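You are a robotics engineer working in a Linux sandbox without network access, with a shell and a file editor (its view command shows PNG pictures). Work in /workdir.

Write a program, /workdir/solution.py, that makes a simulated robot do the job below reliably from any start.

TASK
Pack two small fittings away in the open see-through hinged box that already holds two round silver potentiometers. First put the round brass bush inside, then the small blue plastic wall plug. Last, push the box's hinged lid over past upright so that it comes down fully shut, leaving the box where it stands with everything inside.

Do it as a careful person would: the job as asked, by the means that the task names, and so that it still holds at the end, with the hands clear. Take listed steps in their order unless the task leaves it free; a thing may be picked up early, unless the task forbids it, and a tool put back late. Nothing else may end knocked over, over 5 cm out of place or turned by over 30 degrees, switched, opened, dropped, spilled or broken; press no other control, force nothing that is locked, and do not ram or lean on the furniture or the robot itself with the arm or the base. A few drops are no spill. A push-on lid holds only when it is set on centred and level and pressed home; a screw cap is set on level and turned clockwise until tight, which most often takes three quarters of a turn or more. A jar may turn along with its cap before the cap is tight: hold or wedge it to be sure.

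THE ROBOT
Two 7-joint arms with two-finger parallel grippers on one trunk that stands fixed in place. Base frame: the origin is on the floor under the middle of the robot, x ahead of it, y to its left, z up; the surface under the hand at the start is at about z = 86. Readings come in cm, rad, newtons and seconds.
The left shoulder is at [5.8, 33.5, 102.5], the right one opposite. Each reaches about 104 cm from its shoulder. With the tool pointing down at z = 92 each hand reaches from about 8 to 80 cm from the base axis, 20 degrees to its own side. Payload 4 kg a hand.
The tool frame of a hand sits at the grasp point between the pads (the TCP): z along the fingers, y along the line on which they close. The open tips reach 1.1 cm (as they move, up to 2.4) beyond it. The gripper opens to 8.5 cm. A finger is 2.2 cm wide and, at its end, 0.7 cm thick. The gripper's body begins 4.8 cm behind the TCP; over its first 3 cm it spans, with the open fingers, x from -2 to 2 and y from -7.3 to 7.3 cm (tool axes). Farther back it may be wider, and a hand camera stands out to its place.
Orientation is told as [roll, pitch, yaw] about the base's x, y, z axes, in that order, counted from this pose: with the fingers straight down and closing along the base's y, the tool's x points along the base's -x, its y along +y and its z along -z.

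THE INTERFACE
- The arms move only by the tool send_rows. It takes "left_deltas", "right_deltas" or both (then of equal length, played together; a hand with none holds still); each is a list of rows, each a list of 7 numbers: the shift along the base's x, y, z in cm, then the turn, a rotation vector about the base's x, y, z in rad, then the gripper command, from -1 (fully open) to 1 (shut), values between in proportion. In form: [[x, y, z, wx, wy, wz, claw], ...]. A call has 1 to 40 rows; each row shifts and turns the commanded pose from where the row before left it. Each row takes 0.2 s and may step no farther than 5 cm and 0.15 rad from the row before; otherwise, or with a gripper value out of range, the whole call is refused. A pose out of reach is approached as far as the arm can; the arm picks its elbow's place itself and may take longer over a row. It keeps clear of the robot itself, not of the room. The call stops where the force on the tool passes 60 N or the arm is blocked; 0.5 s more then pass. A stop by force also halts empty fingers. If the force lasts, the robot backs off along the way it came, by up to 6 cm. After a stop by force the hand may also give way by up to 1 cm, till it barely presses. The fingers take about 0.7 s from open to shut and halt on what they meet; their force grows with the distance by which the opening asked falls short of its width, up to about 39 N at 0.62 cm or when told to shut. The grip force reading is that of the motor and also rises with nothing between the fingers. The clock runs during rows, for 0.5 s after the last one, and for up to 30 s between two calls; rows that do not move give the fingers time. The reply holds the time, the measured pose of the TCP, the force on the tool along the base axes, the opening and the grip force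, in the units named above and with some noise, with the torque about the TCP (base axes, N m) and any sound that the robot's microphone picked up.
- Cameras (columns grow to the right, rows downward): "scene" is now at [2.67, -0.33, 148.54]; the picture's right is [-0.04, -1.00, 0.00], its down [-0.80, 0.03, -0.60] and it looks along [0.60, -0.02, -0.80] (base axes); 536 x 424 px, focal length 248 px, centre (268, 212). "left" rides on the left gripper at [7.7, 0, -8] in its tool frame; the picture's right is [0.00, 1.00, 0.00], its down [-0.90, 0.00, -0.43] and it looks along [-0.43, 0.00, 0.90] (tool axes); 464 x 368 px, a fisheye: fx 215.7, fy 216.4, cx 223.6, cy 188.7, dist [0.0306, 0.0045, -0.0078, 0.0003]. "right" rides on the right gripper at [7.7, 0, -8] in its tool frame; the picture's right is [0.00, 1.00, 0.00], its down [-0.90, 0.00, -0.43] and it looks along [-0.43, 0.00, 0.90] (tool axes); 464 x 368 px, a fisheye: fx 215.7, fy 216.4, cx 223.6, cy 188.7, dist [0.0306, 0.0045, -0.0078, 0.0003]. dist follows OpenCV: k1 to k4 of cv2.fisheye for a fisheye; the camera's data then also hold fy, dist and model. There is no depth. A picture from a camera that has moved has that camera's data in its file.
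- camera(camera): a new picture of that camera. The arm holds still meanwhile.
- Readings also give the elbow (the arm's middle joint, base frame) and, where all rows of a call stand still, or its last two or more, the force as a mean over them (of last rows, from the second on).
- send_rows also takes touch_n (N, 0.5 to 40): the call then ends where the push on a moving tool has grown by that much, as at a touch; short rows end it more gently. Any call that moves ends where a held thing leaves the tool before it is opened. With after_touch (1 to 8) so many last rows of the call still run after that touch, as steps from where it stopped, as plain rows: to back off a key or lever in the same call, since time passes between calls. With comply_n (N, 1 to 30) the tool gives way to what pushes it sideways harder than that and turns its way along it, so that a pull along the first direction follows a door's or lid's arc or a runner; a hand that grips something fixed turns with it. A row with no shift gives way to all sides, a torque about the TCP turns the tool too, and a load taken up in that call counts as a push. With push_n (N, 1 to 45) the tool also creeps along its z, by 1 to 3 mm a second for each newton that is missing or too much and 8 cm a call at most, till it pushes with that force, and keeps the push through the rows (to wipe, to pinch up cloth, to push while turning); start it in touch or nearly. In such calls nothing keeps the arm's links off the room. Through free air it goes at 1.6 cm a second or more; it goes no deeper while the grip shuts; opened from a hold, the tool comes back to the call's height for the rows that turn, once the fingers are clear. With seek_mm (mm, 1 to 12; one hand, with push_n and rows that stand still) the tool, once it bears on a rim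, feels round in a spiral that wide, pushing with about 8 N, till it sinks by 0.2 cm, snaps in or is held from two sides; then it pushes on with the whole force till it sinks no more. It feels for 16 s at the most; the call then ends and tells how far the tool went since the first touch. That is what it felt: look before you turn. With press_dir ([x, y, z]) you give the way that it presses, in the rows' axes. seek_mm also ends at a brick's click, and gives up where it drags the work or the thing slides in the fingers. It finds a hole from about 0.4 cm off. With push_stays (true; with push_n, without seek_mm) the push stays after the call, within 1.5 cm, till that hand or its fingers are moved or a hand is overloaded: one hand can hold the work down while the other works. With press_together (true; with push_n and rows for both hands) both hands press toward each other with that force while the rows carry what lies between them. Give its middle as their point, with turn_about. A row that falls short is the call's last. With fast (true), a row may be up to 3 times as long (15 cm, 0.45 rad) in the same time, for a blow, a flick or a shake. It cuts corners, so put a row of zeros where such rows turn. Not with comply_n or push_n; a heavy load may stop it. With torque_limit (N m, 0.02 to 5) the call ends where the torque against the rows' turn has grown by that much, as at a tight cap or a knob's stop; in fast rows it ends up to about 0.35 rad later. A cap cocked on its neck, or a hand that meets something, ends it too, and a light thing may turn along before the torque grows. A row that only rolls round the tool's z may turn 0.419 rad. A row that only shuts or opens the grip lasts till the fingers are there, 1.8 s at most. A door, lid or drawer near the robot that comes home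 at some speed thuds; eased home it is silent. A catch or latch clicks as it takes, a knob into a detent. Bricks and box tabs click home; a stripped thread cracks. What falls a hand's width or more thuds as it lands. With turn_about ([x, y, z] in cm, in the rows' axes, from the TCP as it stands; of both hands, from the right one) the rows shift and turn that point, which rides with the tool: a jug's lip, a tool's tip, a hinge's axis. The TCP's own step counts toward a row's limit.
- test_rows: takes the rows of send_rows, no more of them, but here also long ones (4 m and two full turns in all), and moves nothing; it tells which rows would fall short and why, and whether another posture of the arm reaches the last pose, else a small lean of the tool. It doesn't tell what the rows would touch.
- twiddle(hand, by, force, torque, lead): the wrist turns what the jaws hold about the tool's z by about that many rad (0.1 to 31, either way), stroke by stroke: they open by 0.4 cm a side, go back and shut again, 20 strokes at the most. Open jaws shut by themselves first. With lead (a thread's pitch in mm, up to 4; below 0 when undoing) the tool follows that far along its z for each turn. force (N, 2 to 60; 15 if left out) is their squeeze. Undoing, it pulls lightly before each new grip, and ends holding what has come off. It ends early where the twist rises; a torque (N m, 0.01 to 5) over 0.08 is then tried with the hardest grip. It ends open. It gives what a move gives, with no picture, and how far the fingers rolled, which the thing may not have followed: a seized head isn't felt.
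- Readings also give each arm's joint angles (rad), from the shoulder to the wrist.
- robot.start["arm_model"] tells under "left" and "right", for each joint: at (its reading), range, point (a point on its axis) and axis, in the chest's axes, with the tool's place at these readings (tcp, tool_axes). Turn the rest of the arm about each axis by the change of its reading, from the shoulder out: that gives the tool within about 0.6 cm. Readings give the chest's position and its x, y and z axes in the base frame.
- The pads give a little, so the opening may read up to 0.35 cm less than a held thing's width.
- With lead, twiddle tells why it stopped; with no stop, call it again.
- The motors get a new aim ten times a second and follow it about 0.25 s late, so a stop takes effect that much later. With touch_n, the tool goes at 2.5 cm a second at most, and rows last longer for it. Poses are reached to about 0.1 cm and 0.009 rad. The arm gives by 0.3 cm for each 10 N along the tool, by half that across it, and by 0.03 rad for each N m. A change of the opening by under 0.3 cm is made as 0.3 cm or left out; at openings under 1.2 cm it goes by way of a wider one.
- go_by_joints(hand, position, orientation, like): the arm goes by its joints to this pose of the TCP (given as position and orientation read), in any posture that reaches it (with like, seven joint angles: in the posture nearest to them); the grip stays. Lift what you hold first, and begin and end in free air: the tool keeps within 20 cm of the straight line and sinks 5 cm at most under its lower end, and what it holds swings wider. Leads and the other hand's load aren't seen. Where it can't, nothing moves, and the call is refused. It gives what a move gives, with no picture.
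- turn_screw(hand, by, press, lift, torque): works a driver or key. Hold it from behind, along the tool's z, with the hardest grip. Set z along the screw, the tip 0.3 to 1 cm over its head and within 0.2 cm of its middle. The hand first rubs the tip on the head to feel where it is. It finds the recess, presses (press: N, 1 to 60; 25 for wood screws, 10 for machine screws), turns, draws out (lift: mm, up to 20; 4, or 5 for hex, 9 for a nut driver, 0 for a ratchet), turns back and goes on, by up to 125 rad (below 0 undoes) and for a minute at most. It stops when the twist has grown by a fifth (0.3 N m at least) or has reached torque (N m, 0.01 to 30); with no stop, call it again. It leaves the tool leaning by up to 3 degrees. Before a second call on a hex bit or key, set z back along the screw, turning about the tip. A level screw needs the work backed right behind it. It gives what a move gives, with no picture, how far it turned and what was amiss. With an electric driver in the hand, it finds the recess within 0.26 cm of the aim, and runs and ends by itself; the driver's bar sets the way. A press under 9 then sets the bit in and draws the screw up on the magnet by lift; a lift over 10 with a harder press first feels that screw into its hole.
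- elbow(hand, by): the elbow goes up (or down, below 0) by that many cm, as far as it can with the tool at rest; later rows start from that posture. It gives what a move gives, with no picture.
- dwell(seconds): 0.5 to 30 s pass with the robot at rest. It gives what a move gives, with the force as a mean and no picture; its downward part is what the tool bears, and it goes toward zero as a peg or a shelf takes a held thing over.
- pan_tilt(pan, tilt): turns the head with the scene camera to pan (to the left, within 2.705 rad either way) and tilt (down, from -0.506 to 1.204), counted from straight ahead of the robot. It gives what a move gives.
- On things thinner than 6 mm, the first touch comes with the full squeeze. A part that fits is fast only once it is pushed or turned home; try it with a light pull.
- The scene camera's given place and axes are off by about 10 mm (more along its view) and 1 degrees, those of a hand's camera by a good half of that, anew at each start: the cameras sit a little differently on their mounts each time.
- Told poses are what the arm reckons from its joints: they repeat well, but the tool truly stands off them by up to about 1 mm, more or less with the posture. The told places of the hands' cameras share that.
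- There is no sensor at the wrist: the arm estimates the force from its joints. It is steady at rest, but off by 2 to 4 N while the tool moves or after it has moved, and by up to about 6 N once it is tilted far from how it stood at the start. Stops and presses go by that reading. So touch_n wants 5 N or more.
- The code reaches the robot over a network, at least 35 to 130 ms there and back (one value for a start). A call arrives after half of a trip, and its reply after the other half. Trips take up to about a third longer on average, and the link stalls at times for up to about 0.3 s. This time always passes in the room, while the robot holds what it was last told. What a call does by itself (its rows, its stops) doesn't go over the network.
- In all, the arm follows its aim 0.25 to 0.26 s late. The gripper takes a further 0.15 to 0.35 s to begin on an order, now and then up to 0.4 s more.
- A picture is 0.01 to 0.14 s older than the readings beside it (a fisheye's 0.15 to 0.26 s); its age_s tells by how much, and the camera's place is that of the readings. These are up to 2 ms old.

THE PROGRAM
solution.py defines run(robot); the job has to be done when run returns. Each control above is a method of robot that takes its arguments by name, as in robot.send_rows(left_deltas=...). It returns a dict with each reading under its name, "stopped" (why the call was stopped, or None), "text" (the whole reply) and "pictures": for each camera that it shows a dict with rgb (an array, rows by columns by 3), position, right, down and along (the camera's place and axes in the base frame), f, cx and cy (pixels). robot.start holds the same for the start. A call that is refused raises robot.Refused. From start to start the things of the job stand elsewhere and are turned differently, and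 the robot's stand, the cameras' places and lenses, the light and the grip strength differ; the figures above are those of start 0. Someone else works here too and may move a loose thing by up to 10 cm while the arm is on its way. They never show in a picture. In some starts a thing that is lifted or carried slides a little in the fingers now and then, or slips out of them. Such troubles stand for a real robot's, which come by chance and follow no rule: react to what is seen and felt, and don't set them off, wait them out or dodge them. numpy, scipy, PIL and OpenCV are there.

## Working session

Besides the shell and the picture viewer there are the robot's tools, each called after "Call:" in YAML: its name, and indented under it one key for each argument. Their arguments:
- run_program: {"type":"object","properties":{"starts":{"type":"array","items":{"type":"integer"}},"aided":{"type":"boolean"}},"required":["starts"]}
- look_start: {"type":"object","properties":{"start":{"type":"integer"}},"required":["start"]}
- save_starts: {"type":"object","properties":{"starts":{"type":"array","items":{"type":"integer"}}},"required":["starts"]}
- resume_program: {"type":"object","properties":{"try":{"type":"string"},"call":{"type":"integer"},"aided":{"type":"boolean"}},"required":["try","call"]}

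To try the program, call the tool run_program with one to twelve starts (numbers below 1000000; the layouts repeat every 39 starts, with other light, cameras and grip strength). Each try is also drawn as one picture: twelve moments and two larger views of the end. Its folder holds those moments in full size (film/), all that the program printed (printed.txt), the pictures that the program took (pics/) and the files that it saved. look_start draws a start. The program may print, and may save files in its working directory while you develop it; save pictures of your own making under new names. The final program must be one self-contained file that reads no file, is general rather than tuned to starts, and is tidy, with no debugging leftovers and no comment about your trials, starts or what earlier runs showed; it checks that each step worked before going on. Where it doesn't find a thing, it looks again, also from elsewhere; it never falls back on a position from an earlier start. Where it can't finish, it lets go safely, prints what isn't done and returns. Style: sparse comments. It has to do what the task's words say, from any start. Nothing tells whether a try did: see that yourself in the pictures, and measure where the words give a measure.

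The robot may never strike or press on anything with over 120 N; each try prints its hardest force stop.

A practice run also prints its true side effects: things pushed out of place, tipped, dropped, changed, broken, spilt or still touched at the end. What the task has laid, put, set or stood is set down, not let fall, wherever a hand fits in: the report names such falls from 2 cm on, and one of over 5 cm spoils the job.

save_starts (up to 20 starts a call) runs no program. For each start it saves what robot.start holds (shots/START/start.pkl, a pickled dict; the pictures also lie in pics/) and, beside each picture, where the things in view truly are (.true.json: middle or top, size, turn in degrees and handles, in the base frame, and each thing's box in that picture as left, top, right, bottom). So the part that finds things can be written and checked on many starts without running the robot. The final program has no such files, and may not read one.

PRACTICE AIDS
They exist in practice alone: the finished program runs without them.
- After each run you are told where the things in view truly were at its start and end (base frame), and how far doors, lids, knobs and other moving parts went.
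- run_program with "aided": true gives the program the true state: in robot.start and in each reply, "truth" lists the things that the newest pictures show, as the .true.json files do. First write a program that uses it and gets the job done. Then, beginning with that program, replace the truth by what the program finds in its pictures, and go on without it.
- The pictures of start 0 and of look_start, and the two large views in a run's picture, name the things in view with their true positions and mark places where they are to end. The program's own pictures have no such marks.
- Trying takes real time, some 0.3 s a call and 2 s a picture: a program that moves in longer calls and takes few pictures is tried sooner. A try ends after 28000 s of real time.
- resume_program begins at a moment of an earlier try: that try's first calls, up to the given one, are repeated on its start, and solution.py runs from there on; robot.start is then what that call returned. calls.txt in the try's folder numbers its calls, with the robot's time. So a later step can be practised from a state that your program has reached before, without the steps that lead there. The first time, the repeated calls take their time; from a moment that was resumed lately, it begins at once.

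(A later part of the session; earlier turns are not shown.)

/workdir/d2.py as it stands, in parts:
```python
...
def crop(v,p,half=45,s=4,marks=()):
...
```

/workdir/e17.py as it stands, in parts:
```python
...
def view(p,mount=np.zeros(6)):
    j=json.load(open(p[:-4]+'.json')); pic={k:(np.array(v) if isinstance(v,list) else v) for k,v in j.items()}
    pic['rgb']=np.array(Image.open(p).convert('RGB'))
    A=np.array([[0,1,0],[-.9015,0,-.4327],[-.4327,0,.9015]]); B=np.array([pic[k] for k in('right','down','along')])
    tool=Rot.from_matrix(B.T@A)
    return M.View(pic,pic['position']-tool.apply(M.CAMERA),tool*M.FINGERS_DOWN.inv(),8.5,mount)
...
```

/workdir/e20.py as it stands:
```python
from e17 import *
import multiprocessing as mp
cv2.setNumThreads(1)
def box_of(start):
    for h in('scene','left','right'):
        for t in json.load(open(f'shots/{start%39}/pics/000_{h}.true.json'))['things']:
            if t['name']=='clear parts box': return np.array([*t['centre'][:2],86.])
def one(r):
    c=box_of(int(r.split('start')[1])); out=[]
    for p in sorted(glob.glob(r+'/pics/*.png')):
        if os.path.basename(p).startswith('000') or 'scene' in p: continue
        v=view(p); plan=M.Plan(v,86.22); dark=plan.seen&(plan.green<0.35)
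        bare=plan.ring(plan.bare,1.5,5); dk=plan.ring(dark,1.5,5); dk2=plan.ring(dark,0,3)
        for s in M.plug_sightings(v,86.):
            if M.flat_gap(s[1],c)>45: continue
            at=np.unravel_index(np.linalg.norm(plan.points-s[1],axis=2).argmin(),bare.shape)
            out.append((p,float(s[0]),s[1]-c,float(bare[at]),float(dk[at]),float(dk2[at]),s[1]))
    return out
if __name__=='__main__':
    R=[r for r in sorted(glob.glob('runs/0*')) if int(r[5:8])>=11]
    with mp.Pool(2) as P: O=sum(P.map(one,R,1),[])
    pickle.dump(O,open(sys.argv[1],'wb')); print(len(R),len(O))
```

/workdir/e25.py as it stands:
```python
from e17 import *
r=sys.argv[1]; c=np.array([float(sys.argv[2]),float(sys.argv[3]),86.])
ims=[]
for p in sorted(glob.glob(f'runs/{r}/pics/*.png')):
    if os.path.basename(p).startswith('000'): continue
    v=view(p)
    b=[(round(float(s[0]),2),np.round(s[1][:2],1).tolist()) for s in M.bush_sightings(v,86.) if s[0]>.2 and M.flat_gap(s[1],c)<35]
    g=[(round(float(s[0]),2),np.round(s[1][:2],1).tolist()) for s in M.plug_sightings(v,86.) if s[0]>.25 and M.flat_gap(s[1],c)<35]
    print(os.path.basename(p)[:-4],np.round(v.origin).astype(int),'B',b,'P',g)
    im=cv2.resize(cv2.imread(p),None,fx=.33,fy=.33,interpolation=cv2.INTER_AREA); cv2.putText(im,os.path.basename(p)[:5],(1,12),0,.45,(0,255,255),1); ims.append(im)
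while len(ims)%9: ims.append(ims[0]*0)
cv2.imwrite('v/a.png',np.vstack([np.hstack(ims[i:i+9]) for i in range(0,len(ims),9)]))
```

View /workdir/v/a.png

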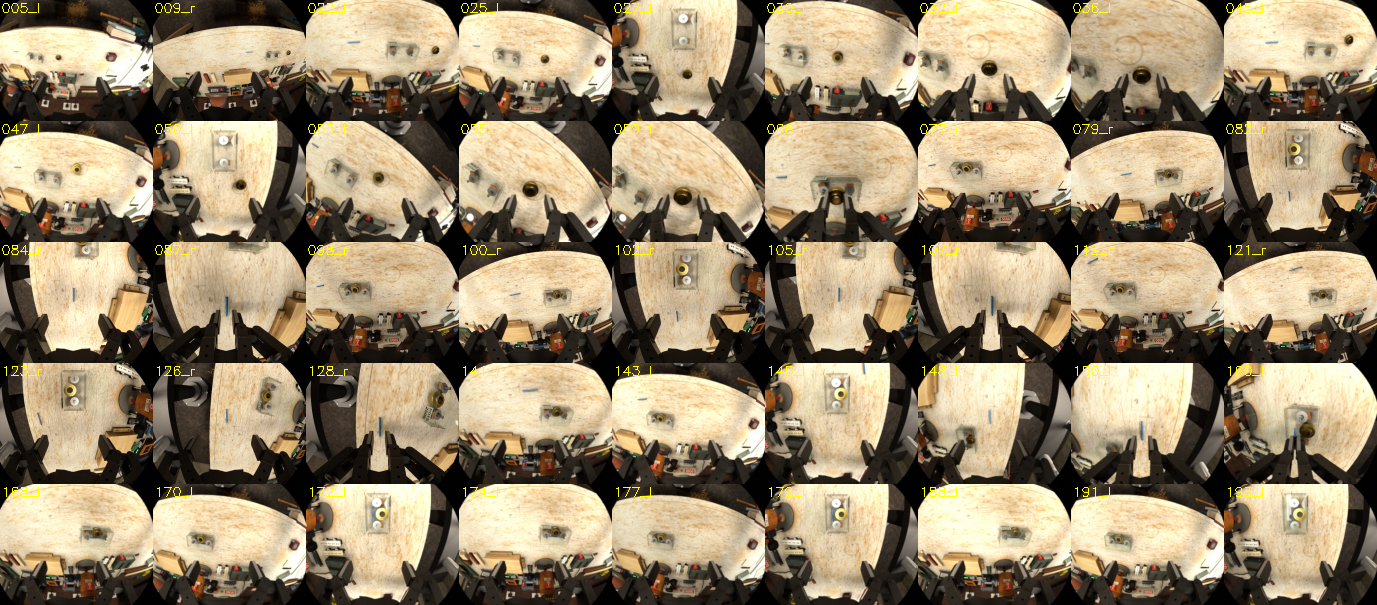

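Call:
run_program:
  starts: [5477,762813,867523,905568,433014,85538,397286,455296,392304,615552,891179,404704]
  aided: false

```text
start 5477: the program ran to its end; ended at 202 s after 92 calls; force stops 0; side effects: none; picture: runs/026_start5477/film.png
truly, at the start (base frame, cm): brass guide bush middle [66.0, 18.0, 86.9], turned -90.0 degrees; clear parts box middle [67.0, 3.0, 87.8], turned -90.0 degrees; blue wall plug middle [64.0, -13.3, 86.2], turned -90.0 degrees; clear box lid middle [71.8, 3.0, 92.5], turned to 120.0 degrees (shut 0.0, open 120.0); volume potentiometer middle [67.0, -0.1, 87.3], turned -74.0 degrees; volume potentiometer middle [67.0, 6.2, 87.3], turned -90.0 degrees; tape hook middle [59.3, 45.2, 87.2], slid to -0.0 (shut 0.0, open 4.5); router switch middle [83.6, 2.0, 98.9], turned to -12.0 degrees (shut -12.0, open 12.0)
truly, at the end (base frame, cm): brass guide bush middle [65.9, 2.9, 87.3], turned -108.0 degrees; clear parts box middle [67.0, 3.0, 87.8], turned -89.0 degrees; blue wall plug middle [68.5, 2.9, 86.6], turned -90.0 degrees; clear box lid middle [66.9, 3.0, 89.8], turned to -0.0 degrees (shut 0.0, open 120.0); tape hook middle [59.3, 45.2, 87.2], slid to -0.0 (shut 0.0, open 4.5); small tape measure middle [61.5, 48.4, 87.3], turned -90.0 degrees; vice jaw middle [47.1, 52.0, 81.2], slid to -0.0 (shut 0.0, open 10.0); long clamp handle middle [45.4, 72.7, 101.5], turned to -100.0 degrees (shut -540.0, open 1440.0); long clamp head middle [46.1, 72.0, 94.7], slid to 0.0 (shut -4.0, open 3.9); vice handle middle [47.0, 51.2, 76.7], turned to -0.0 degrees (shut 0.0, open 4500.0); long clamp jaw middle [44.6, 73.0, 91.1], slid to -0.05 (shut -0.3, open 0.8)
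truly, parts that move: clear box lid turns from 0 (shut) to 120 (open) degrees: 120 at the start, -0 to 120 on the way, -0 at the end; tape hook slides from 0 (shut) to 45 (open) mm: -0 at the start, -0 to -0 on the way, -0 at the end; router switch turns from -12 (shut) to 12 (open) degrees: -12 at the start, -12 to -12 on the way, -12 at the end; vice jaw slides from 0 (shut) to 100 (open) mm: -0 at the start, -0 to -0 on the way, -0 at the end; long clamp handle turns from -540 (shut) to 1440 (open) degrees: -100 at the start, -100 to -100 on the way, -100 at the end; long clamp head slides from -40 (shut) to 39 (open) mm: 0 at the start, 0 to 0 on the way, 0 at the end; vice handle turns from 0 (shut) to 4500 (open) degrees: -0 at the start, -0 to -0 on the way, -0 at the end; long clamp jaw slides from -3 (shut) to 8 (open) mm: -0.5 at the start, -0.5 to -0.5 on the way, -0.5 at the end
Done: both fittings are in the box and its lid is shut.

start 762813: the program ran to its end; ended at 218 s after 101 calls; force stops 0; side effects: none; picture: runs/026_start762813/film.png
truly, at the start (base frame, cm): brass guide bush middle [61.0, 18.0, 86.9], turned -90.0 degrees; clear parts box middle [62.0, 3.0, 87.8], turned -90.0 degrees; blue wall plug middle [59.0, -13.3, 86.2], turned -90.0 degrees; clear box lid middle [66.8, 3.0, 92.5], turned to 120.0 degrees (shut 0.0, open 120.0); volume potentiometer middle [62.0, 6.2, 87.3], turned -90.0 degrees; volume potentiometer middle [62.0, -0.1, 87.3], turned -74.0 degrees; tape hook middle [54.3, 45.2, 87.2], slid to -0.0 (shut 0.0, open 4.5); tester switch middle [73.9, 19.6, 88.0], turned to -12.0 degrees (shut -12.0, open 12.0); router switch middle [78.6, 2.0, 98.9], turned to -12.0 degrees (shut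 -12.0, open 12.0); small tape measure middle [56.5, 48.4, 87.3], turned -90.0 degrees; router battery middle [82.5, 2.0, 105.0], turned -90.0 degrees; coil tester middle [79.0, 24.0, 88.1], turned -90.0 degrees; mahogany chip middle [75.0, 34.0, 86.5], turned -75.0 degrees
truly, at the end (base frame, cm): brass guide bush middle [61.0, 3.0, 87.3], turned -98.0 degrees; clear parts box middle [62.1, 3.0, 87.8], turned -90.0 degrees; blue wall plug middle [63.7, 3.1, 86.6], turned -90.0 degrees; clear box lid middle [62.0, 3.0, 89.8], turned to -0.0 degrees (shut 0.0, open 120.0); small tape measure middle [56.5, 48.4, 87.3], turned -90.0 degrees; vice jaw middle [42.1, 52.0, 81.2], slid to -0.0 (shut 0.0, open 10.0); vice handle middle [42.0, 51.2, 76.7], turned to -0.0 degrees (shut 0.0, open 4500.0); maple chip middle [72.5, -49.0, 86.5], turned -71.0 degrees; mahogany chip middle [75.0, 34.0, 86.5], turned -75.0 degrees; tapered maple offcut middle [70.6, 57.0, 86.3], turned -90.0 degrees; tester switch middle [73.9, 19.6, 88.0], turned to -12.0 degrees (shut -12.0, open 12.0)
truly, parts that move: clear box lid turns from 0 (shut) to 120 (open) degrees: 120 at the start, -0 to 120 on the way, -0 at the end; tape hook slides from 0 (shut) to 45 (open) mm: -0 at the start, -0 to -0 on the way, -0 at the end; tester switch turns from -12 (shut) to 12 (open) degrees: -12 at the start, -12 to -12 on the way, -12 at the end; router switch turns from -12 (shut) to 12 (open) degrees: -12 at the start, -12 to -12 on the way, -12 at the end; vice jaw slides from 0 (shut) to 100 (open) mm: -0 at the start, -0 to -0 on the way, -0 at the end; long clamp head slides from -40 (shut) to 39 (open) mm: 0 at the start, 0 to 0 on the way, 0 at the end; vice handle turns from 0 (shut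) to 4500 (open) degrees: -0 at the start, -0 to -0 on the way, -0 at the end; long clamp jaw slides from -3 (shut) to 8 (open) mm: -0.5 at the start, -0.5 to -0.5 on the way, -0.5 at the end
Done: both fittings are in the box and its lid is shut.

start 867523: the program ran to its end; ended at 179 s after 83 calls; force stops 0; side effects: none; picture: runs/026_start867523/film.png
truly, at the start (base frame, cm): brass guide bush middle [51.0, 13.0, 86.9], turned -90.0 degrees; clear parts box middle [52.0, -2.0, 87.8], turned -90.0 degrees; clear box lid middle [56.8, -2.0, 92.5], turned to 120.0 degrees (shut 0.0, open 120.0); volume potentiometer middle [52.0, 1.2, 87.3], turned -90.0 degrees; volume potentiometer middle [52.0, -5.1, 87.3], turned -74.0 degrees; tape hook middle [44.3, 40.2, 87.2], slid to -0.0 (shut 0.0, open 4.5); tester switch middle [63.9, 14.6, 88.0], turned to -12.0 degrees (shut -12.0, open 12.0); router switch middle [68.6, -3.0, 98.9], turned to -12.0 degrees (shut -12.0, open 12.0); small tape measure middle [46.5, 43.4, 87.3], turned -90.0 degrees; router battery middle [72.5, -3.0, 105.0], turned -90.0 degrees; coil tester middle [69.0, 19.0, 88.1], turned -90.0 degrees
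truly, at the end (base frame, cm): brass guide bush middle [50.9, -2.1, 87.3], turned -98.0 degrees; clear parts box middle [52.0, -2.0, 87.8], turned -89.0 degrees; blue wall plug middle [53.4, -1.9, 86.6], turned -91.0 degrees; clear box lid middle [51.9, -2.0, 89.8], turned to -0.0 degrees (shut 0.0, open 120.0); small tape measure middle [46.5, 43.4, 87.3], turned -90.0 degrees; long clamp handle middle [30.3, 67.7, 101.5], turned to -100.0 degrees (shut -540.0, open 1440.0); vice jaw middle [32.1, 47.0, 81.2], slid to -0.0 (shut 0.0, open 10.0); tapered maple offcut middle [60.6, 52.0, 86.3], turned -90.0 degrees; long clamp head middle [31.1, 67.0, 94.7], slid to 0.0 (shut -4.0, open 3.9); mahogany chip middle [65.0, 29.0, 86.5], turned -75.0 degrees; maple chip middle [62.5, -54.0, 86.5], turned -71.0 degrees; vice handle middle [32.0, 46.2, 76.7], turned to -0.0 degrees (shut 0.0, open 4500.0); black marker pen middle [64.7, 53.1, 86.7], turned -91.0 degrees; maple brace middle [69.2, -43.0, 86.9], turned -90.0 degrees; long clamp jaw middle [29.6, 68.1, 91.1], slid to -0.05 (shut -0.3, open 0.8); beige wood middle [71.0, -27.4, 89.1], slid to 0.0 (shut 0.0, open 1.2)
truly, parts that move: clear box lid turns from 0 (shut) to 120 (open) degrees: 120 at the start, -0 to 120 on the way, -0 at the end; tape hook slides from 0 (shut) to 45 (open) mm: -0 at the start, -0 to -0 on the way, -0 at the end; tester switch turns from -12 (shut) to 12 (open) degrees: -12 at the start, -12 to -12 on the way, -12 at the end; router switch turns from -12 (shut) to 12 (open) degrees: -12 at the start, -12 to -12 on the way, -12 at the end; long clamp handle turns from -540 (shut) to 1440 (open) degrees: -100 at the start, -100 to -100 on the way, -100 at the end; vice jaw slides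 from 0 (shut) to 100 (open) mm: -0 at the start, -0 to -0 on the way, -0 at the end; long clamp head slides from -40 (shut) to 39 (open) mm: 0 at the start, 0 to 0 on the way, 0 at the end; vice handle turns from 0 (shut) to 4500 (open) degrees: -0 at the start, -0 to -0 on the way, -0 at the end
Done: both fittings are in the box and its lid is shut.

start 905568: the program ran to its end; ended at 193 s after 88 calls; force stops 0; side effects: none; picture: runs/026_start905568/film.png
truly, at the start (base frame, cm): brass guide bush middle [56.0, 18.0, 86.9], turned -90.0 degrees; clear parts box middle [57.0, 3.0, 87.8], turned -90.0 degrees; blue wall plug middle [54.0, -13.3, 86.2], turned -90.0 degrees; clear box lid middle [61.8, 3.0, 92.5], turned to 120.0 degrees (shut 0.0, open 120.0); volume potentiometer middle [57.0, -0.1, 87.3], turned -74.0 degrees; volume potentiometer middle [57.0, 6.2, 87.3], turned -90.0 degrees; router switch middle [73.6, 2.0, 98.9], turned to -12.0 degrees (shut -12.0, open 12.0); router battery middle [77.5, 2.0, 105.0], turned -90.0 degrees; tester switch middle [68.9, 19.6, 88.0], turned to -12.0 degrees (shut -12.0, open 12.0); router motor middle [77.5, 2.0, 96.1], slid to -0.0 (shut 0.0, open 2.2); tape hook middle [49.3, 45.3, 87.2], slid to -0.0 (shut 0.0, open 4.5); ash practice blank middle [76.0, -20.0, 87.9], turned -90.0 degrees; router bit middle [77.5, 2.0, 90.2], turned to -0.0 degrees (shut 0.0, open 360.0); coil tester middle [74.0, 24.0, 88.1], turned -90.0 degrees; small tape measure middle [51.5, 48.4, 87.3], turned -90.0 degrees; cream spare pickup middle [74.5, 15.5, 87.0], turned 2.0 degrees
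truly, at the end (base frame, cm): brass guide bush middle [56.0, 3.0, 87.3], turned -102.0 degrees; clear parts box middle [57.1, 3.0, 87.8], turned -89.0 degrees; blue wall plug middle [58.5, 3.1, 86.6], turned -90.0 degrees; clear box lid middle [57.0, 3.0, 89.8], turned to -0.0 degrees (shut 0.0, open 120.0); small tape measure middle [51.5, 48.4, 87.3], turned -90.0 degrees; vice jaw middle [37.1, 52.0, 81.2], slid to -0.0 (shut 0.0, open 10.0); maple chip middle [67.5, -49.0, 86.5], turned -71.0 degrees; vice handle middle [37.0, 51.2, 76.7], turned to -0.0 degrees (shut 0.0, open 4500.0); mahogany chip middle [70.0, 34.0, 86.5], turned -75.0 degrees; tapered maple offcut middle [65.6, 57.0, 86.3], turned -90.0 degrees; tester switch middle [68.9, 19.6, 88.0], turned to -12.0 degrees (shut -12.0, open 12.0); maple brace middle [74.3, -38.0, 86.9], turned -90.0 degrees; maple heel block middle [72.0, -52.0, 87.5], turned -90.0 degrees; walnut chip middle [68.5, -58.5, 86.5], turned -101.0 degrees; mahogany brace middle [74.8, -43.5, 86.9], turned -90.0 degrees; coil tester middle [74.0, 24.0, 88.1], turned -90.0 degrees
truly, parts that move: clear box lid turns from 0 (shut) to 120 (open) degrees: 120 at the start, -0 to 120 on the way, -0 at the end; router switch turns from -12 (shut) to 12 (open) degrees: -12 at the start, -12 to -12 on the way, -12 at the end; tester switch turns from -12 (shut) to 12 (open) degrees: -12 at the start, -12 to -12 on the way, -12 at the end; router motor slides from 0 (shut) to 22 (open) mm: -0 at the start, -0 to -0 on the way, -0 at the end; tape hook slides from 0 (shut) to 45 (open) mm: -0 at the start, -0 to -0 on the way, -0 at the end; router bit turns from 0 (shut) to 360 (open) degrees: -0 at the start, -0 to -0 on the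 way, -0 at the end; vice jaw slides from 0 (shut) to 100 (open) mm: -0 at the start, -0 to -0 on the way, -0 at the end; long clamp head slides from -40 (shut) to 39 (open) mm: 0 at the start, 0 to 0 on the way, 0 at the end
Done: both fittings are in the box and its lid is shut.

start 433014: the program ran to its end; ended at 186 s after 84 calls; force stops 0; side effects: none; picture: runs/026_start433014/film.png
truly, at the start (base frame, cm): brass guide bush middle [61.0, 18.0, 86.9], turned -90.0 degrees; clear parts box middle [62.0, 3.0, 87.8], turned -90.0 degrees; blue wall plug middle [59.0, -13.3, 86.2], turned -90.0 degrees; clear box lid middle [66.8, 3.0, 92.5], turned to 120.0 degrees (shut 0.0, open 120.0); tape hook middle [54.3, 45.2, 87.2], slid to -0.0 (shut 0.0, open 4.5); volume potentiometer middle [62.0, 6.2, 87.3], turned -90.0 degrees; small tape measure middle [56.5, 48.4, 87.3], turned -90.0 degrees; volume potentiometer middle [62.0, -0.1, 87.3], turned -74.0 degrees; vice jaw middle [42.1, 52.0, 81.2], slid to -0.0 (shut 0.0, open 10.0); tester switch middle [73.9, 19.6, 88.0], turned to -12.0 degrees (shut -12.0, open 12.0)
truly, at the end (base frame, cm): brass guide bush middle [60.9, 3.0, 87.3], turned -96.0 degrees; clear parts box middle [62.0, 3.0, 87.8], turned -89.0 degrees; blue wall plug middle [63.5, 3.0, 86.6], turned -89.0 degrees; clear box lid middle [61.9, 3.0, 89.8], turned to -0.0 degrees (shut 0.0, open 120.0); small tape measure middle [56.5, 48.4, 87.3], turned -90.0 degrees; vice jaw middle [42.1, 52.0, 81.2], slid to -0.0 (shut 0.0, open 10.0); long clamp handle middle [40.4, 72.7, 101.5], turned to -100.0 degrees (shut -540.0, open 1440.0); long clamp head middle [41.1, 72.0, 94.7], slid to 0.0 (shut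 -4.0, open 3.9); vice handle middle [42.0, 51.2, 76.7], turned to -0.0 degrees (shut 0.0, open 4500.0); long clamp jaw middle [39.6, 73.0, 91.1], slid to -0.05 (shut -0.3, open 0.8); maple chip middle [72.5, -49.0, 86.5], turned -71.0 degrees; mahogany chip middle [75.0, 34.0, 86.5], turned -75.0 degrees; tapered maple offcut middle [70.6, 57.0, 86.3], turned -90.0 degrees; tester switch middle [73.9, 19.6, 88.0], turned to -12.0 degrees (shut -12.0, open 12.0)
truly, parts that move: clear box lid turns from 0 (shut) to 120 (open) degrees: 120 at the start, -0 to 120 on the way, -0 at the end; tape hook slides from 0 (shut) to 45 (open) mm: -0 at the start, -0 to -0 on the way, -0 at the end; vice jaw slides from 0 (shut) to 100 (open) mm: -0 at the start, -0 to -0 on the way, -0 at the end; tester switch turns from -12 (shut) to 12 (open) degrees: -12 at the start, -12 to -12 on the way, -12 at the end; long clamp handle turns from -540 (shut) to 1440 (open) degrees: -100 at the start, -100 to -100 on the way, -100 at the end; long clamp head slides from -40 (shut) to 39 (open) mm: 0 at the start, 0 to 0 on the way, 0 at the end; vice handle turns from 0 (shut) to 4500 (open) degrees: -0 at the start, -0 to -0 on the way, -0 at the end; long clamp jaw slides from -3 (shut) to 8 (open) mm: -0.5 at the start, -0.5 to -0.5 on the way, -0.5 at the end
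Done: both fittings are in the box and its lid is shut.

start 85538: the program ran to its end; ended at 178 s after 83 calls; force stops 0; side effects: none; picture: runs/026_start85538/film.png
truly, at the start (base frame, cm): brass guide bush middle [66.0, 28.0, 86.9], turned -90.0 degrees; clear parts box middle [67.0, 13.0, 87.8], turned -90.0 degrees; blue wall plug middle [64.0, -3.3, 86.2], turned -90.0 degrees; clear box lid middle [71.8, 13.0, 92.5], turned to 120.0 degrees (shut 0.0, open 120.0); volume potentiometer middle [67.0, 9.9, 87.3], turned -74.0 degrees; volume potentiometer middle [67.0, 16.2, 87.3], turned -90.0 degrees
truly, at the end (base frame, cm): brass guide bush middle [65.9, 13.1, 87.3], turned -99.0 degrees; clear parts box middle [67.0, 13.0, 87.8], turned -90.0 degrees; blue wall plug middle [68.4, 13.0, 86.6], turned -89.0 degrees; clear box lid middle [66.9, 13.0, 89.8], turned to -0.0 degrees (shut 0.0, open 120.0); small tape measure middle [61.5, 58.4, 87.3], turned -90.0 degrees; vice jaw middle [47.1, 62.0, 81.2], slid to -0.0 (shut 0.0, open 10.0); volume potentiometer middle [67.0, 16.2, 87.3], turned -90.0 degrees; vice handle middle [47.0, 61.2, 76.7], turned to -0.0 degrees (shut 0.0, open 4500.0); maple chip middle [77.5, -39.0, 86.5], turned -71.0 degrees
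truly, parts that move: clear box lid turns from 0 (shut) to 120 (open) degrees: 120 at the start, -0 to 120 on the way, -0 at the end; router switch turns from -12 (shut) to 12 (open) degrees: -12 at the start, -12 to -12 on the way, -12 at the end; tester switch turns from -12 (shut) to 12 (open) degrees: -12 at the start, -12 to -12 on the way, -12 at the end; tape hook slides from 0 (shut) to 45 (open) mm: -0 at the start, -0 to -0 on the way, -0 at the end; vice jaw slides from 0 (shut) to 100 (open) mm: -0 at the start, -0 to -0 on the way, -0 at the end; vice handle turns from 0 (shut) to 4500 (open) degrees: -0 at the start, -0 to -0 on the way, -0 at the end; router motor slides from 0 (shut) to 22 (open) mm: -0 at the start, -0 to -0 on the way, -0 at the end; router bit turns from 0 (shut) to 360 (open) degrees: -0 at the start, -0 to -0 on the way, -0 at the end
Done: both fittings are in the box and its lid is shut.

start 397286: the program ran to its end; ended at 184 s after 84 calls; force stops 0; side effects: none; picture: runs/026_start397286/film.png
truly, at the start (base frame, cm): brass guide bush middle [51.0, 23.0, 86.9], turned -90.0 degrees; clear parts box middle [52.0, 8.0, 87.8], turned -90.0 degrees; blue wall plug middle [49.0, -8.3, 86.2], turned -90.0 degrees; clear box lid middle [56.8, 8.0, 92.5], turned to 120.0 degrees (shut 0.0, open 120.0); volume potentiometer middle [52.0, 11.2, 87.3], turned -90.0 degrees; volume potentiometer middle [52.0, 4.9, 87.3], turned -74.0 degrees; tester switch middle [63.9, 24.6, 88.0], turned to -12.0 degrees (shut -12.0, open 12.0); router switch middle [68.6, 7.0, 98.9], turned to -12.0 degrees (shut -12.0, open 12.0); router battery middle [72.5, 7.0, 105.0], turned -90.0 degrees; tape hook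 middle [44.3, 50.2, 87.2], slid to -0.0 (shut 0.0, open 4.5); coil tester middle [69.0, 29.0, 88.1], turned -90.0 degrees; cream spare pickup middle [69.5, 20.5, 87.0], turned 2.0 degrees; mahogany chip middle [65.0, 39.0, 86.5], turned -75.0 degrees; small tape measure middle [46.5, 53.4, 87.3], turned -90.0 degrees; router motor middle [72.5, 7.0, 96.1], slid to -0.0 (shut 0.0, open 2.2); white spare pickup middle [69.5, 16.5, 87.0], turned -3.0 degrees
truly, at the end (base frame, cm): brass guide bush middle [50.9, 8.0, 87.3], turned -99.0 degrees; clear parts box middle [52.0, 8.0, 87.8], turned -90.0 degrees; blue wall plug middle [53.4, 8.0, 86.6], turned -89.0 degrees; clear box lid middle [51.9, 8.0, 89.8], turned to -0.0 degrees (shut 0.0, open 120.0); tape hook middle [44.3, 50.2, 87.2], slid to -0.0 (shut 0.0, open 4.5); small tape measure middle [46.5, 53.4, 87.3], turned -90.0 degrees; maple chip middle [62.5, -44.0, 86.5], turned -71.0 degrees; mahogany chip middle [65.0, 39.0, 86.5], turned -75.0 degrees; tester switch middle [63.9, 24.6, 88.0], turned to -12.0 degrees (shut -12.0, open 12.0); maple heel block middle [67.0, -47.0, 87.5], turned -90.0 degrees; walnut chip middle [63.5, -53.5, 86.5], turned -101.0 degrees; vice jaw middle [32.1, 57.0, 81.2], slid to -0.0 (shut 0.0, open 10.0); potentiometer shaft middle [52.3, 11.2, 88.7], turned to 0.0 degrees (shut 0.0, open 300.0); coil tester middle [69.0, 29.0, 88.1], turned -90.0 degrees; mahogany brace middle [69.7, -38.5, 86.9], turned -90.0 degrees; maple brace middle [69.2, -33.0, 86.9], turned -90.0 degrees
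truly, parts that move: clear box lid turns from 0 (shut) to 120 (open) degrees: 120 at the start, -0 to 120 on the way, -0 at the end; tester switch turns from -12 (shut) to 12 (open) degrees: -12 at the start, -12 to -12 on the way, -12 at the end; router switch turns from -12 (shut) to 12 (open) degrees: -12 at the start, -12 to -12 on the way, -12 at the end; tape hook slides from 0 (shut) to 45 (open) mm: -0 at the start, -0 to -0 on the way, -0 at the end; router motor slides from 0 (shut) to 22 (open) mm: -0 at the start, -0 to -0 on the way, -0 at the end; vice jaw slides from 0 (shut) to 100 (open) mm: -0 at the start, -0 to -0 on the way, -0 at the end; vice handle turns from 0 (shut) to 4500 (open) degrees: -0 at the start, -0 to -0 on the way, -0 at the end; long clamp handle turns from -540 (shut) to 1440 (open) degrees: -100 at the start, -100 to -100 on the way, -100 at the end
Done: both fittings are in the box and its lid is shut.

start 455296: the program ran to its end; ended at 260 s after 114 calls; force stops 0; side effects: none; picture: runs/026_start455296/film.png
truly, at the start (base frame, cm): brass guide bush middle [66.0, 13.0, 86.9], turned -90.0 degrees; clear parts box middle [67.0, -2.0, 87.8], turned -90.0 degrees; blue wall plug middle [64.0, -18.3, 86.2], turned -90.0 degrees; clear box lid middle [71.8, -2.0, 92.5], turned to 120.0 degrees (shut 0.0, open 120.0); long clamp head middle [46.1, 67.0, 94.7], slid to 0.0 (shut -4.0, open 3.9); long clamp jaw middle [44.6, 68.0, 91.1], slid to -0.05 (shut -0.3, open 0.8); long bass pickup middle [29.8, 86.6, 92.9], turned -90.0 degrees; long bar clamp middle [43.6, 69.4, 80.0], turned -90.0 degrees; vice jaw middle [47.1, 47.0, 81.2], slid to -0.0 (shut 0.0, open 10.0); black bass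 bridge middle [24.6, 82.8, 91.5], turned -87.0 degrees; bass guitar body middle [40.5, 82.9, 89.3], turned -90.0 degrees; oak routing template middle [39.7, 86.8, 91.2], turned -90.0 degrees; vice handle middle [47.0, 46.2, 76.7], turned to -0.0 degrees (shut 0.0, open 4500.0); tape hook middle [59.3, 40.2, 87.2], slid to -0.0 (shut 0.0, open 4.5); small tape measure middle [61.5, 43.4, 87.3], turned -90.0 degrees; volume potentiometer middle [67.0, -5.1, 87.3], turned -74.0 degrees
truly, at the end (base frame, cm): brass guide bush middle [65.9, -2.0, 87.3], turned -130.0 degrees; clear parts box middle [67.0, -2.0, 87.8], turned -90.0 degrees; blue wall plug middle [68.4, -2.0, 86.6], turned -89.0 degrees; clear box lid middle [66.9, -2.0, 89.8], turned to -0.0 degrees (shut 0.0, open 120.0); tape hook middle [59.3, 40.2, 87.2], slid to -0.0 (shut 0.0, open 4.5); small tape measure middle [61.5, 43.4, 87.3], turned -90.0 degrees; vice jaw middle [47.1, 47.0, 81.2], slid to -0.0 (shut 0.0, open 10.0); long clamp jaw middle [44.6, 68.0, 91.1], slid to -0.05 (shut -0.3, open 0.8); vice handle middle [47.0, 46.2, 76.7], turned to -0.0 degrees (shut 0.0, open 4500.0); long bar clamp middle [43.6, 69.4, 80.0], turned -90.0 degrees
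truly, parts that move: clear box lid turns from 0 (shut) to 120 (open) degrees: 120 at the start, -0 to 120 on the way, -0 at the end; long clamp head slides from -40 (shut) to 39 (open) mm: 0 at the start, 0 to 0 on the way, 0 at the end; long clamp jaw slides from -3 (shut) to 8 (open) mm: -0.5 at the start, -0.5 to -0.5 on the way, -0.5 at the end; vice jaw slides from 0 (shut) to 100 (open) mm: -0 at the start, -0 to -0 on the way, -0 at the end; vice handle turns from 0 (shut) to 4500 (open) degrees: -0 at the start, -0 to -0 on the way, -0 at the end; tape hook slides from 0 (shut) to 45 (open) mm: -0 at the start, -0 to -0 on the way, -0 at the end; tester switch turns from -12 (shut) to 12 (open) degrees: -12 at the start, -12 to -12 on the way, -12 at the end; long clamp handle turns from -540 (shut) to 1440 (open) degrees: -100 at the start, -100 to -100 on the way, -100 at the end
Done: both fittings are in the box and its lid is shut.

start 392304: the program ran to its end; ended at 191 s after 84 calls; force stops 0; side effects: none; picture: runs/026_start392304/film.png
truly, at the start (base frame, cm): brass guide bush middle [56.0, 23.0, 86.9], turned -90.0 degrees; clear parts box middle [57.0, 8.0, 87.8], turned -90.0 degrees; blue wall plug middle [54.0, -8.3, 86.2], turned -90.0 degrees; clear box lid middle [61.8, 8.0, 92.5], turned to 120.0 degrees (shut 0.0, open 120.0); volume potentiometer middle [57.0, 4.9, 87.3], turned -74.0 degrees; volume potentiometer middle [57.0, 11.2, 87.3], turned -90.0 degrees; router switch middle [73.6, 7.0, 98.9], turned to -12.0 degrees (shut -12.0, open 12.0); router battery middle [77.5, 7.0, 105.0], turned -90.0 degrees
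truly, at the end (base frame, cm): brass guide bush middle [56.0, 8.1, 87.3], turned -97.0 degrees; clear parts box middle [57.1, 8.0, 87.8], turned -89.0 degrees; blue wall plug middle [58.6, 8.1, 86.6], turned -89.0 degrees; clear box lid middle [57.0, 8.0, 89.8], turned to -0.0 degrees (shut 0.0, open 120.0); small tape measure middle [51.5, 53.4, 87.3], turned -90.0 degrees; vice jaw middle [37.1, 57.0, 81.2], slid to -0.0 (shut 0.0, open 10.0); maple chip middle [67.5, -44.0, 86.5], turned -71.0 degrees; mahogany chip middle [70.0, 39.0, 86.5], turned -75.0 degrees; tester switch middle [68.9, 24.6, 88.0], turned to -12.0 degrees (shut -12.0, open 12.0); potentiometer shaft middle [57.4, 11.2, 88.7], turned to 0.0 degrees (shut 0.0, open 300.0); walnut chip middle [68.5, -53.5, 86.5], turned -101.0 degrees; vice handle middle [37.0, 56.2, 76.7], turned to -0.0 degrees (shut 0.0, open 4500.0); maple heel block middle [72.0, -47.0, 87.5], turned -90.0 degrees; volume potentiometer middle [57.1, 11.2, 87.3], turned -89.0 degrees; long clamp handle middle [35.4, 77.7, 101.5], turned to -100.0 degrees (shut -540.0, open 1440.0); coil tester middle [74.0, 29.0, 88.1], turned -90.0 degrees
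truly, parts that move: clear box lid turns from 0 (shut) to 120 (open) degrees: 120 at the start, -0 to 120 on the way, -0 at the end; router switch turns from -12 (shut) to 12 (open) degrees: -12 at the start, -12 to -12 on the way, -12 at the end; tape hook slides from 0 (shut) to 45 (open) mm: -0 at the start, -0 to -0 on the way, -0 at the end; vice jaw slides from 0 (shut) to 100 (open) mm: -0 at the start, -0 to -0 on the way, -0 at the end; tester switch turns from -12 (shut) to 12 (open) degrees: -12 at the start, -12 to -12 on the way, -12 at the end; vice handle turns from 0 (shut) to 4500 (open) degrees: -0 at the start, -0 to -0 on the way, -0 at the end; long clamp handle turns from -540 (shut) to 1440 (open) degrees: -100 at the start, -100 to -100 on the way, -100 at the end; router motor slides from 0 (shut) to 22 (open) mm: -0 at the start, -0 to -0 on the way, -0 at the end
Done: both fittings are in the box and its lid is shut.

start 615552: the program ran to its end; ended at 191 s after 84 calls; force stops 0; side effects: none; picture: runs/026_start615552/film.png
truly, at the start (base frame, cm): brass guide bush middle [51.0, 18.0, 86.9], turned -90.0 degrees; clear parts box middle [52.0, 3.0, 87.8], turned -90.0 degrees; blue wall plug middle [49.0, -13.3, 86.2], turned -90.0 degrees; clear box lid middle [56.8, 3.0, 92.5], turned to 120.0 degrees (shut 0.0, open 120.0); volume potentiometer middle [52.0, -0.1, 87.3], turned -74.0 degrees; volume potentiometer middle [52.0, 6.2, 87.3], turned -90.0 degrees; router switch middle [68.6, 2.0, 98.9], turned to -12.0 degrees (shut -12.0, open 12.0); router battery middle [72.5, 2.0, 105.0], turned -90.0 degrees; tester switch middle [63.9, 19.6, 88.0], turned to -12.0 degrees (shut -12.0,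 open 12.0); beige wood middle [71.0, -19.2, 89.1], slid to 0.0 (shut 0.0, open 1.2); beige wood middle [71.0, -20.8, 89.1], slid to 0.0 (shut 0.0, open 1.2); beige wood middle [71.0, -22.4, 89.1], slid to 0.0 (shut 0.0, open 1.2); ash practice blank middle [71.0, -20.0, 87.9], turned -90.0 degrees; router motor middle [72.5, 2.0, 96.1], slid to -0.0 (shut 0.0, open 2.2); coil tester middle [69.0, 24.0, 88.1], turned -90.0 degrees; cream spare pickup middle [69.5, 15.5, 87.0], turned 2.0 degrees
truly, at the end (base frame, cm): brass guide bush middle [50.9, 3.0, 87.3], turned -99.0 degrees; clear parts box middle [52.0, 3.0, 87.8], turned -90.0 degrees; blue wall plug middle [53.9, 2.7, 86.6], turned -90.0 degrees; clear box lid middle [51.9, 3.0, 89.8], turned to -0.0 degrees (shut 0.0, open 120.0); tape hook middle [44.3, 45.2, 87.2], slid to -0.0 (shut 0.0, open 4.5); small tape measure middle [46.5, 48.4, 87.3], turned -90.0 degrees; maple chip middle [62.5, -49.0, 86.5], turned -71.0 degrees; mahogany chip middle [65.0, 34.0, 86.5], turned -75.0 degrees; vice jaw middle [32.1, 52.0, 81.2], slid to -0.0 (shut 0.0, open 10.0); tapered maple offcut middle [60.6, 57.0, 86.3], turned -90.0 degrees; maple brace middle [69.2, -38.0, 86.9], turned -90.0 degrees; maple heel block middle [67.0, -52.0, 87.5], turned -90.0 degrees; tester switch middle [63.9, 19.6, 88.0], turned to -12.0 degrees (shut -12.0, open 12.0); mahogany brace middle [69.7, -43.5, 86.9], turned -90.0 degrees; walnut chip middle [63.5, -58.5, 86.5], turned -101.0 degrees; vice handle middle [32.0, 51.2, 76.7], turned to -0.0 degrees (shut 0.0, open 4500.0)
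truly, parts that move: clear box lid turns from 0 (shut) to 120 (open) degrees: 120 at the start, -0 to 120 on the way, -0 at the end; router switch turns from -12 (shut) to 12 (open) degrees: -12 at the start, -12 to -12 on the way, -12 at the end; tester switch turns from -12 (shut) to 12 (open) degrees: -12 at the start, -12 to -12 on the way, -12 at the end; beige wood slides from 0 (shut) to 12 (open) mm: 0 at the start, 0 to 0 on the way, 0 at the end; router motor slides from 0 (shut) to 22 (open) mm: -0 at the start, -0 to -0 on the way, -0 at the end; tape hook slides from 0 (shut) to 45 (open) mm: -0 at the start, -0 to -0 on the way, -0 at the end; vice jaw slides from 0 (shut) to 100 (open) mm: -0 at the start, -0 to -0 on the way, -0 at the end; vice handle turns from 0 (shut) to 4500 (open) degrees: -0 at the start, -0 to -0 on the way, -0 at the end
Done: both fittings are in the box and its lid is shut.

start 891179: the program ran to its end; ended at 190 s after 87 calls; force stops 0; side effects: none; picture: runs/026_start891179/film.png
truly, at the start (base frame, cm): brass guide bush middle [61.0, 18.0, 86.9], turned -90.0 degrees; clear parts box middle [62.0, 3.0, 87.8], turned -90.0 degrees; blue wall plug middle [59.0, -13.3, 86.2], turned -90.0 degrees; clear box lid middle [66.8, 3.0, 92.5], turned to 120.0 degrees (shut 0.0, open 120.0); tape hook middle [54.3, 45.2, 87.2], slid to -0.0 (shut 0.0, open 4.5); volume potentiometer middle [62.0, 6.2, 87.3], turned -90.0 degrees; small tape measure middle [56.5, 48.4, 87.3], turned -90.0 degrees; volume potentiometer middle [62.0, -0.1, 87.3], turned -74.0 degrees; tester switch middle [73.9, 19.6, 88.0], turned to -12.0 degrees (shut -12.0, open 12.0); vice jaw middle [42.1, 52.0,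 81.2], slid to -0.0 (shut 0.0, open 10.0)
truly, at the end (base frame, cm): brass guide bush middle [61.1, 3.0, 87.3], turned -103.0 degrees; clear parts box middle [62.0, 3.0, 87.8], turned -90.0 degrees; blue wall plug middle [63.5, 3.2, 86.6], turned -93.0 degrees; clear box lid middle [61.9, 3.0, 89.8], turned to -0.0 degrees (shut 0.0, open 120.0); small tape measure middle [56.5, 48.4, 87.3], turned -90.0 degrees; vice jaw middle [42.1, 52.0, 81.2], slid to -0.0 (shut 0.0, open 10.0); long clamp handle middle [40.4, 72.7, 101.5], turned to -100.0 degrees (shut -540.0, open 1440.0); long clamp head middle [41.1, 72.0, 94.7], slid to 0.0 (shut -4.0, open 3.9); vice handle middle [42.0, 51.2, 76.7], turned to -0.0 degrees (shut 0.0, open 4500.0); long clamp jaw middle [39.6, 73.0, 91.1], slid to -0.05 (shut -0.3, open 0.8); maple chip middle [72.5, -49.0, 86.5], turned -71.0 degrees; mahogany chip middle [75.0, 34.0, 86.5], turned -75.0 degrees; tapered maple offcut middle [70.6, 57.0, 86.3], turned -90.0 degrees; tester switch middle [73.9, 19.6, 88.0], turned to -12.0 degrees (shut -12.0, open 12.0)
truly, parts that move: clear box lid turns from 0 (shut) to 120 (open) degrees: 120 at the start, -0 to 120 on the way, -0 at the end; tape hook slides from 0 (shut) to 45 (open) mm: -0 at the start, -0 to -0 on the way, -0 at the end; tester switch turns from -12 (shut) to 12 (open) degrees: -12 at the start, -12 to -12 on the way, -12 at the end; vice jaw slides from 0 (shut) to 100 (open) mm: -0 at the start, -0 to -0 on the way, -0 at the end; long clamp handle turns from -540 (shut) to 1440 (open) degrees: -100 at the start, -100 to -100 on the way, -100 at the end; long clamp head slides from -40 (shut) to 39 (open) mm: 0 at the start, 0 to 0 on the way, 0 at the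 end; vice handle turns from 0 (shut) to 4500 (open) degrees: -0 at the start, -0 to -0 on the way, -0 at the end; long clamp jaw slides from -3 (shut) to 8 (open) mm: -0.5 at the start, -0.5 to -0.5 on the way, -0.5 at the end
Done: both fittings are in the box and its lid is shut.

start 404704: the program ran to its end; ended at 198 s after 89 calls; force stops 0; side effects: none; picture: runs/026_start404704/film.png
truly, at the start (base frame, cm): brass guide bush middle [51.0, 8.0, 86.9], turned -90.0 degrees; clear parts box middle [52.0, -7.0, 87.8], turned -90.0 degrees; blue wall plug middle [49.0, -23.3, 86.2], turned -90.0 degrees; clear box lid middle [56.8, -7.0, 92.5], turned to 120.0 degrees (shut 0.0, open 120.0); volume potentiometer middle [52.0, -3.8, 87.3], turned -90.0 degrees; tester switch middle [63.9, 9.6, 88.0], turned to -12.0 degrees (shut -12.0, open 12.0); tape hook middle [44.3, 35.2, 87.2], slid to -0.0 (shut 0.0, open 4.5); volume potentiometer middle [52.0, -10.1, 87.3], turned -74.0 degrees; coil tester middle [69.0, 14.0, 88.1], turned -90.0 degrees; mahogany chip middle [65.0, 24.0, 86.5], turned -75.0 degrees; router switch middle [68.6, -8.0, 98.9], turned to -12.0 degrees (shut -12.0, open 12.0); small tape measure middle [46.5, 38.4, 87.3], turned -90.0 degrees; cream spare pickup middle [69.5, 5.5, 87.0], turned 2.0 degrees; router battery middle [72.5, -8.0, 105.0], turned -90.0 degrees; white spare pickup middle [69.5, 1.5, 87.0], turned -3.0 degrees; router motor middle [72.5, -8.0, 96.1], slid to -0.0 (shut 0.0, open 2.2)
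truly, at the end (base frame, cm): brass guide bush middle [51.0, -7.1, 87.3], turned -98.0 degrees; clear parts box middle [52.1, -7.0, 87.8], turned -90.0 degrees; blue wall plug middle [53.5, -6.9, 86.6], turned -90.0 degrees; clear box lid middle [52.0, -7.0, 89.8], turned to -0.0 degrees (shut 0.0, open 120.0); small tape measure middle [46.5, 38.4, 87.3], turned -90.0 degrees; long clamp handle middle [30.3, 62.7, 101.5], turned to -100.0 degrees (shut -540.0, open 1440.0); long clamp head middle [31.1, 62.0, 94.7], slid to 0.0 (shut -4.0, open 3.9); vice jaw middle [32.1, 42.0, 81.2], slid to -0.0 (shut 0.0, open 10.0); tapered maple offcut middle [60.6, 47.0, 86.3], turned -90.0 degrees; long clamp jaw middle [29.6, 63.1, 91.1], slid to -0.05 (shut -0.3, open 0.8); black marker pen middle [64.7, 48.1, 86.7], turned -91.0 degrees; vice handle middle [32.0, 41.2, 76.7], turned to -0.0 degrees (shut 0.0, open 4500.0); thin maple offcut middle [55.9, 61.6, 86.2], turned -90.0 degrees; mahogany chip middle [65.0, 24.0, 86.5], turned -75.0 degrees; beige wood middle [71.0, -32.4, 89.1], slid to 0.0 (shut 0.0, open 1.2); beige wood middle [71.0, -30.8, 89.1], slid to 0.0 (shut 0.0, open 1.2)
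truly, parts that move: clear box lid turns from 0 (shut) to 120 (open) degrees: 120 at the start, -0 to 120 on the way, -0 at the end; tester switch turns from -12 (shut) to 12 (open) degrees: -12 at the start, -12 to -12 on the way, -12 at the end; tape hook slides from 0 (shut) to 45 (open) mm: -0 at the start, -0 to -0 on the way, -0 at the end; router switch turns from -12 (shut) to 12 (open) degrees: -12 at the start, -12 to -12 on the way, -12 at the end; router motor slides from 0 (shut) to 22 (open) mm: -0 at the start, -0 to -0 on the way, -0 at the end; long clamp head slides from -40 (shut) to 39 (open) mm: 0 at the start, 0 to 0 on the way, 0 at the end; vice jaw slides from 0 (shut) to 100 (open) mm: -0 at the start, -0 to -0 on the way, -0 at the end; long clamp jaw slides from -3 (shut) to 8 (open) mm: -0.5 at the start, -0.5 to -0.5 on the way, -0.5 at the end
Done: both fittings are in the box and its lid is shut.
```

```bash
cd /workdir && cmp solution.py runs/026_start5477/solution.py && echo same; for r in runs/026_*; do echo "$r calls=$(wc -l < $r/calls.txt) dwell at: $(grep dwell $r/calls.txt | cut -d' ' -f1 | tr '\n' ' ')"; done
cat > e26.py <<'EOF'
from e20 import *
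ims=[]
for r in sorted(glob.glob('runs/026_*')):
    n=int(r.split('start')[1]); p=sorted(glob.glob(r+'/pics/*.png'))[-3]
    im=crop(view(p),box_of(n)+1.8*M.UP,65,2); cv2.putText(im,str(n),(2,16),0,.55,(0,0,255),2); ims.append(im)
cv2.imwrite('v/b.png',np.vstack([np.hstack(ims[i:i+4]) for i in range(0,12,4)]))
EOF
python e26.py
for a in "455296 67 -2" "762813 62 3"; do set -- $a; echo == $1; python e25.py 026_start$1 $2 $3 | cut -c1-150; done
```

```text
same
runs/026_start392304 calls=84 dwell at: 
runs/026_start397286 calls=84 dwell at: 
runs/026_start404704 calls=89 dwell at: 
runs/026_start433014 calls=84 dwell at: 
runs/026_start455296 calls=114 dwell at: 70 
runs/026_start5477 calls=92 dwell at: 
runs/026_start615552 calls=84 dwell at: 
runs/026_start762813 calls=101 dwell at: 56 
runs/026_start85538 calls=83 dwell at: 
runs/026_start867523 calls=83 dwell at: 
runs/026_start891179 calls=87 dwell at: 67 
runs/026_start905568 calls=88 dwell at: 
== 455296
007_left [ 35  25 118] B [(0.73, [65.6, 13.7])] P []
011_right [ 35 -25 118] B [] P [(0.48, [63.3, -18.5])]
024_left [ 53  -8 107] B [(0.68, [66.3, 11.9])] P [(0.78, [64.5, -17.7])]
027_left [ 52   8 111] B [(0.63, [66.0, 12.8]), (0.22, [49.3, 11.8]), (0.23, [79.1, -15.2])] P [(0.8, [64.1, -16.7])]
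029_left [ 66   0 107] B [(0.49, [66.0, 12.6])] P []
032_left [ 58  12 106] B [(0.48, [66.2, 13.1])] P [(0.63, [64.4, -15.8])]
034_left [58 12 99] B [(0.25, [59.3, 11.9])] P []
038_left [ 54 -10 107] B [(0.72, [57.9, 10.7])] P [(0.78, [64.5, -17.7])]
040_left [ 53   6 111] B [(0.65, [57.6, 11.5]), (0.22, [49.3, 10.5])] P [(0.78, [64.2, -16.8])]
043_left [ 67  -2 107] B [(0.45, [57.9, 11.5])] P []
046_left [ 50   7 106] B [(0.48, [57.2, 11.8])] P []
048_left [50  7 99] B [(0.35, [56.7, 11.7])] P []
052_left [50  7 97] B [(0.31, [56.5, 11.5]), (0.2, [48.8, 7.1])] P []
059_left [ 58  -2 101] B [(0.62, [70.1, -2.0])] P [(0.82, [64.4, -16.9])]
069_right [ 54   6 107] B [(0.56, [65.5, -2.3])] P [(0.86, [63.2, -18.6])]
072_right [ 53 -10 111] B [(0.71, [65.7, -2.0])] P [(0.79, [63.4, -18.4])]
074_right [ 67  -2 107] B [(0.26, [65.6, -1.5])] P [(0.88, [63.6, -17.9])]
077_right [ 64 -11 107] B [] P [(0.85, [63.7, -17.9])]
079_right [ 64 -11  99] B [] P [(0.93, [63.7, -18.0])]
092_right [ 54   6 107] B [(0.56, [65.5, -2.3])] P [(0.92, [59.8, -8.0])]
095_right [ 53 -10 111] B [(0.7, [65.7, -2.1])] P [(0.89, [59.9, -7.8])]
097_right [ 67  -2 107] B [(0.21, [81.4, -15.8]), (0.25, [65.6, -1.5]), (0.25, [65.6, -1.5])] P [(0.87, [60.1, -7.2])]
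100_right [ 60   0 107] B [] P [(0.91, [60.2, -7.3])]
102_right [60  0 99] B [(0.41, [66.2, -1.7]), (0.21, [82.4, -15.0])] P [(0.89, [60.2, -7.5])]
112_right [ 64   6 101] B [(0.22, [65.5, -1.3])] P [(0.53, [68.6, -2.8])]
120_right [ 54   6 107] B [(0.52, [65.2, -2.3]), (0.21, [79.1, -16.8])] P [(0.72, [68.1, -2.5])]
123_right [ 53 -10 111] B [(0.66, [65.7, -2.0])] P [(0.78, [68.3, -1.7])]
125_right [ 67  -2 107] B [(0.24, [65.5, -1.4]), (0.22, [81.4, -15.8])] P [(0.75, [68.3, -1.4])]
135_right [ 54   6 107] B [(0.46, [65.5, -2.3])] P [(0.7, [68.2, -2.5])]
137_right [ 53 -10 111] B [(0.5, [65.6, -2.0])] P [(0.66, [68.3, -1.8])]
139_right [ 67  -2 107] B [] P [(0.53, [68.3, -1.3])]
== 762813
005_left [ 35  25 118] B [(0.75, [60.8, 17.7])] P []
009_right [ 35 -25 118] B [(0.22, [75.5, -28.0])] P [(0.39, [59.2, -13.5])]
022_left [ 49  -5 107] B [(0.78, [60.7, 17.6])] P [(0.82, [58.8, -13.6])]
025_left [ 48  11 111] B [(0.76, [60.9, 17.7]), (0.2, [75.1, -12.0])] P [(0.62, [58.9, -13.8])]
027_left [ 62   3 108] B [(0.78, [61.4, 17.7])] P []
030_left [ 53  17 107] B [(0.7, [60.9, 17.7]), (0.24, [73.5, -15.9])] P [(0.41, [58.9, -12.8])]
032_left [ 54  17 100] B [(0.75, [60.8, 17.7])] P []
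036_left [53 17 98] B [(0.75, [60.8, 17.7])] P []
043_left [ 54   3 102] B [(0.46, [65.0, 2.7])] P [(0.73, [58.8, -13.7])]
055_right [ 49  11 107] B [(0.56, [61.6, 2.8])] P [(0.65, [59.6, -13.3])]
057_right [ 48  -5 111] B [(0.62, [61.2, 2.7]), (0.21, [44.0, 2.5]), (0.22, [44.0, -3.6])] P [(0.7, [59.3, -13.3])]
060_right [ 62   3 107] B [(0.29, [76.6, -10.2])] P [(0.73, [59.0, -13.4])]
063_right [ 59  -6 107] B [(0.4, [60.8, 2.4])] P [(0.75, [58.9, -13.5])]
065_right [59 -6 99] B [] P [(0.76, [59.0, -13.4])]
076_right [ 49  11 107] B [(0.55, [61.6, 2.8])] P [(0.69, [59.5, -13.3])]
079_right [ 48  -5 111] B [(0.63, [61.3, 2.7])] P [(0.75, [59.2, -13.3])]
081_right [ 62   3 107] B [(0.21, [75.9, -10.6])] P [(0.78, [58.9, -13.4])]
084_right [ 59  -6 107] B [(0.41, [60.8, 2.4])] P [(0.7, [58.8, -13.5])]
086_right [59 -5 99] B [] P [(0.72, [58.9, -13.4])]
097_right [ 59  11 101] B [] P [(0.49, [63.8, 2.8])]
107_left [ 49  -5 107] B [(0.59, [61.0, 2.8])] P [(0.8, [63.8, 3.2])]
109_left [ 48  11 111] B [(0.45, [61.1, 2.4])] P [(0.72, [63.9, 2.6])]
111_left [ 62   3 108] B [] P [(0.76, [63.9, 2.9])]
121_left [ 49  -5 107] B [(0.33, [61.1, 2.9])] P [(0.74, [63.9, 3.3])]
123_left [ 48  11 111] B [(0.41, [61.1, 2.5])] P [(0.56, [63.9, 2.7])]
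126_left [ 62   3 107] B [] P []
```

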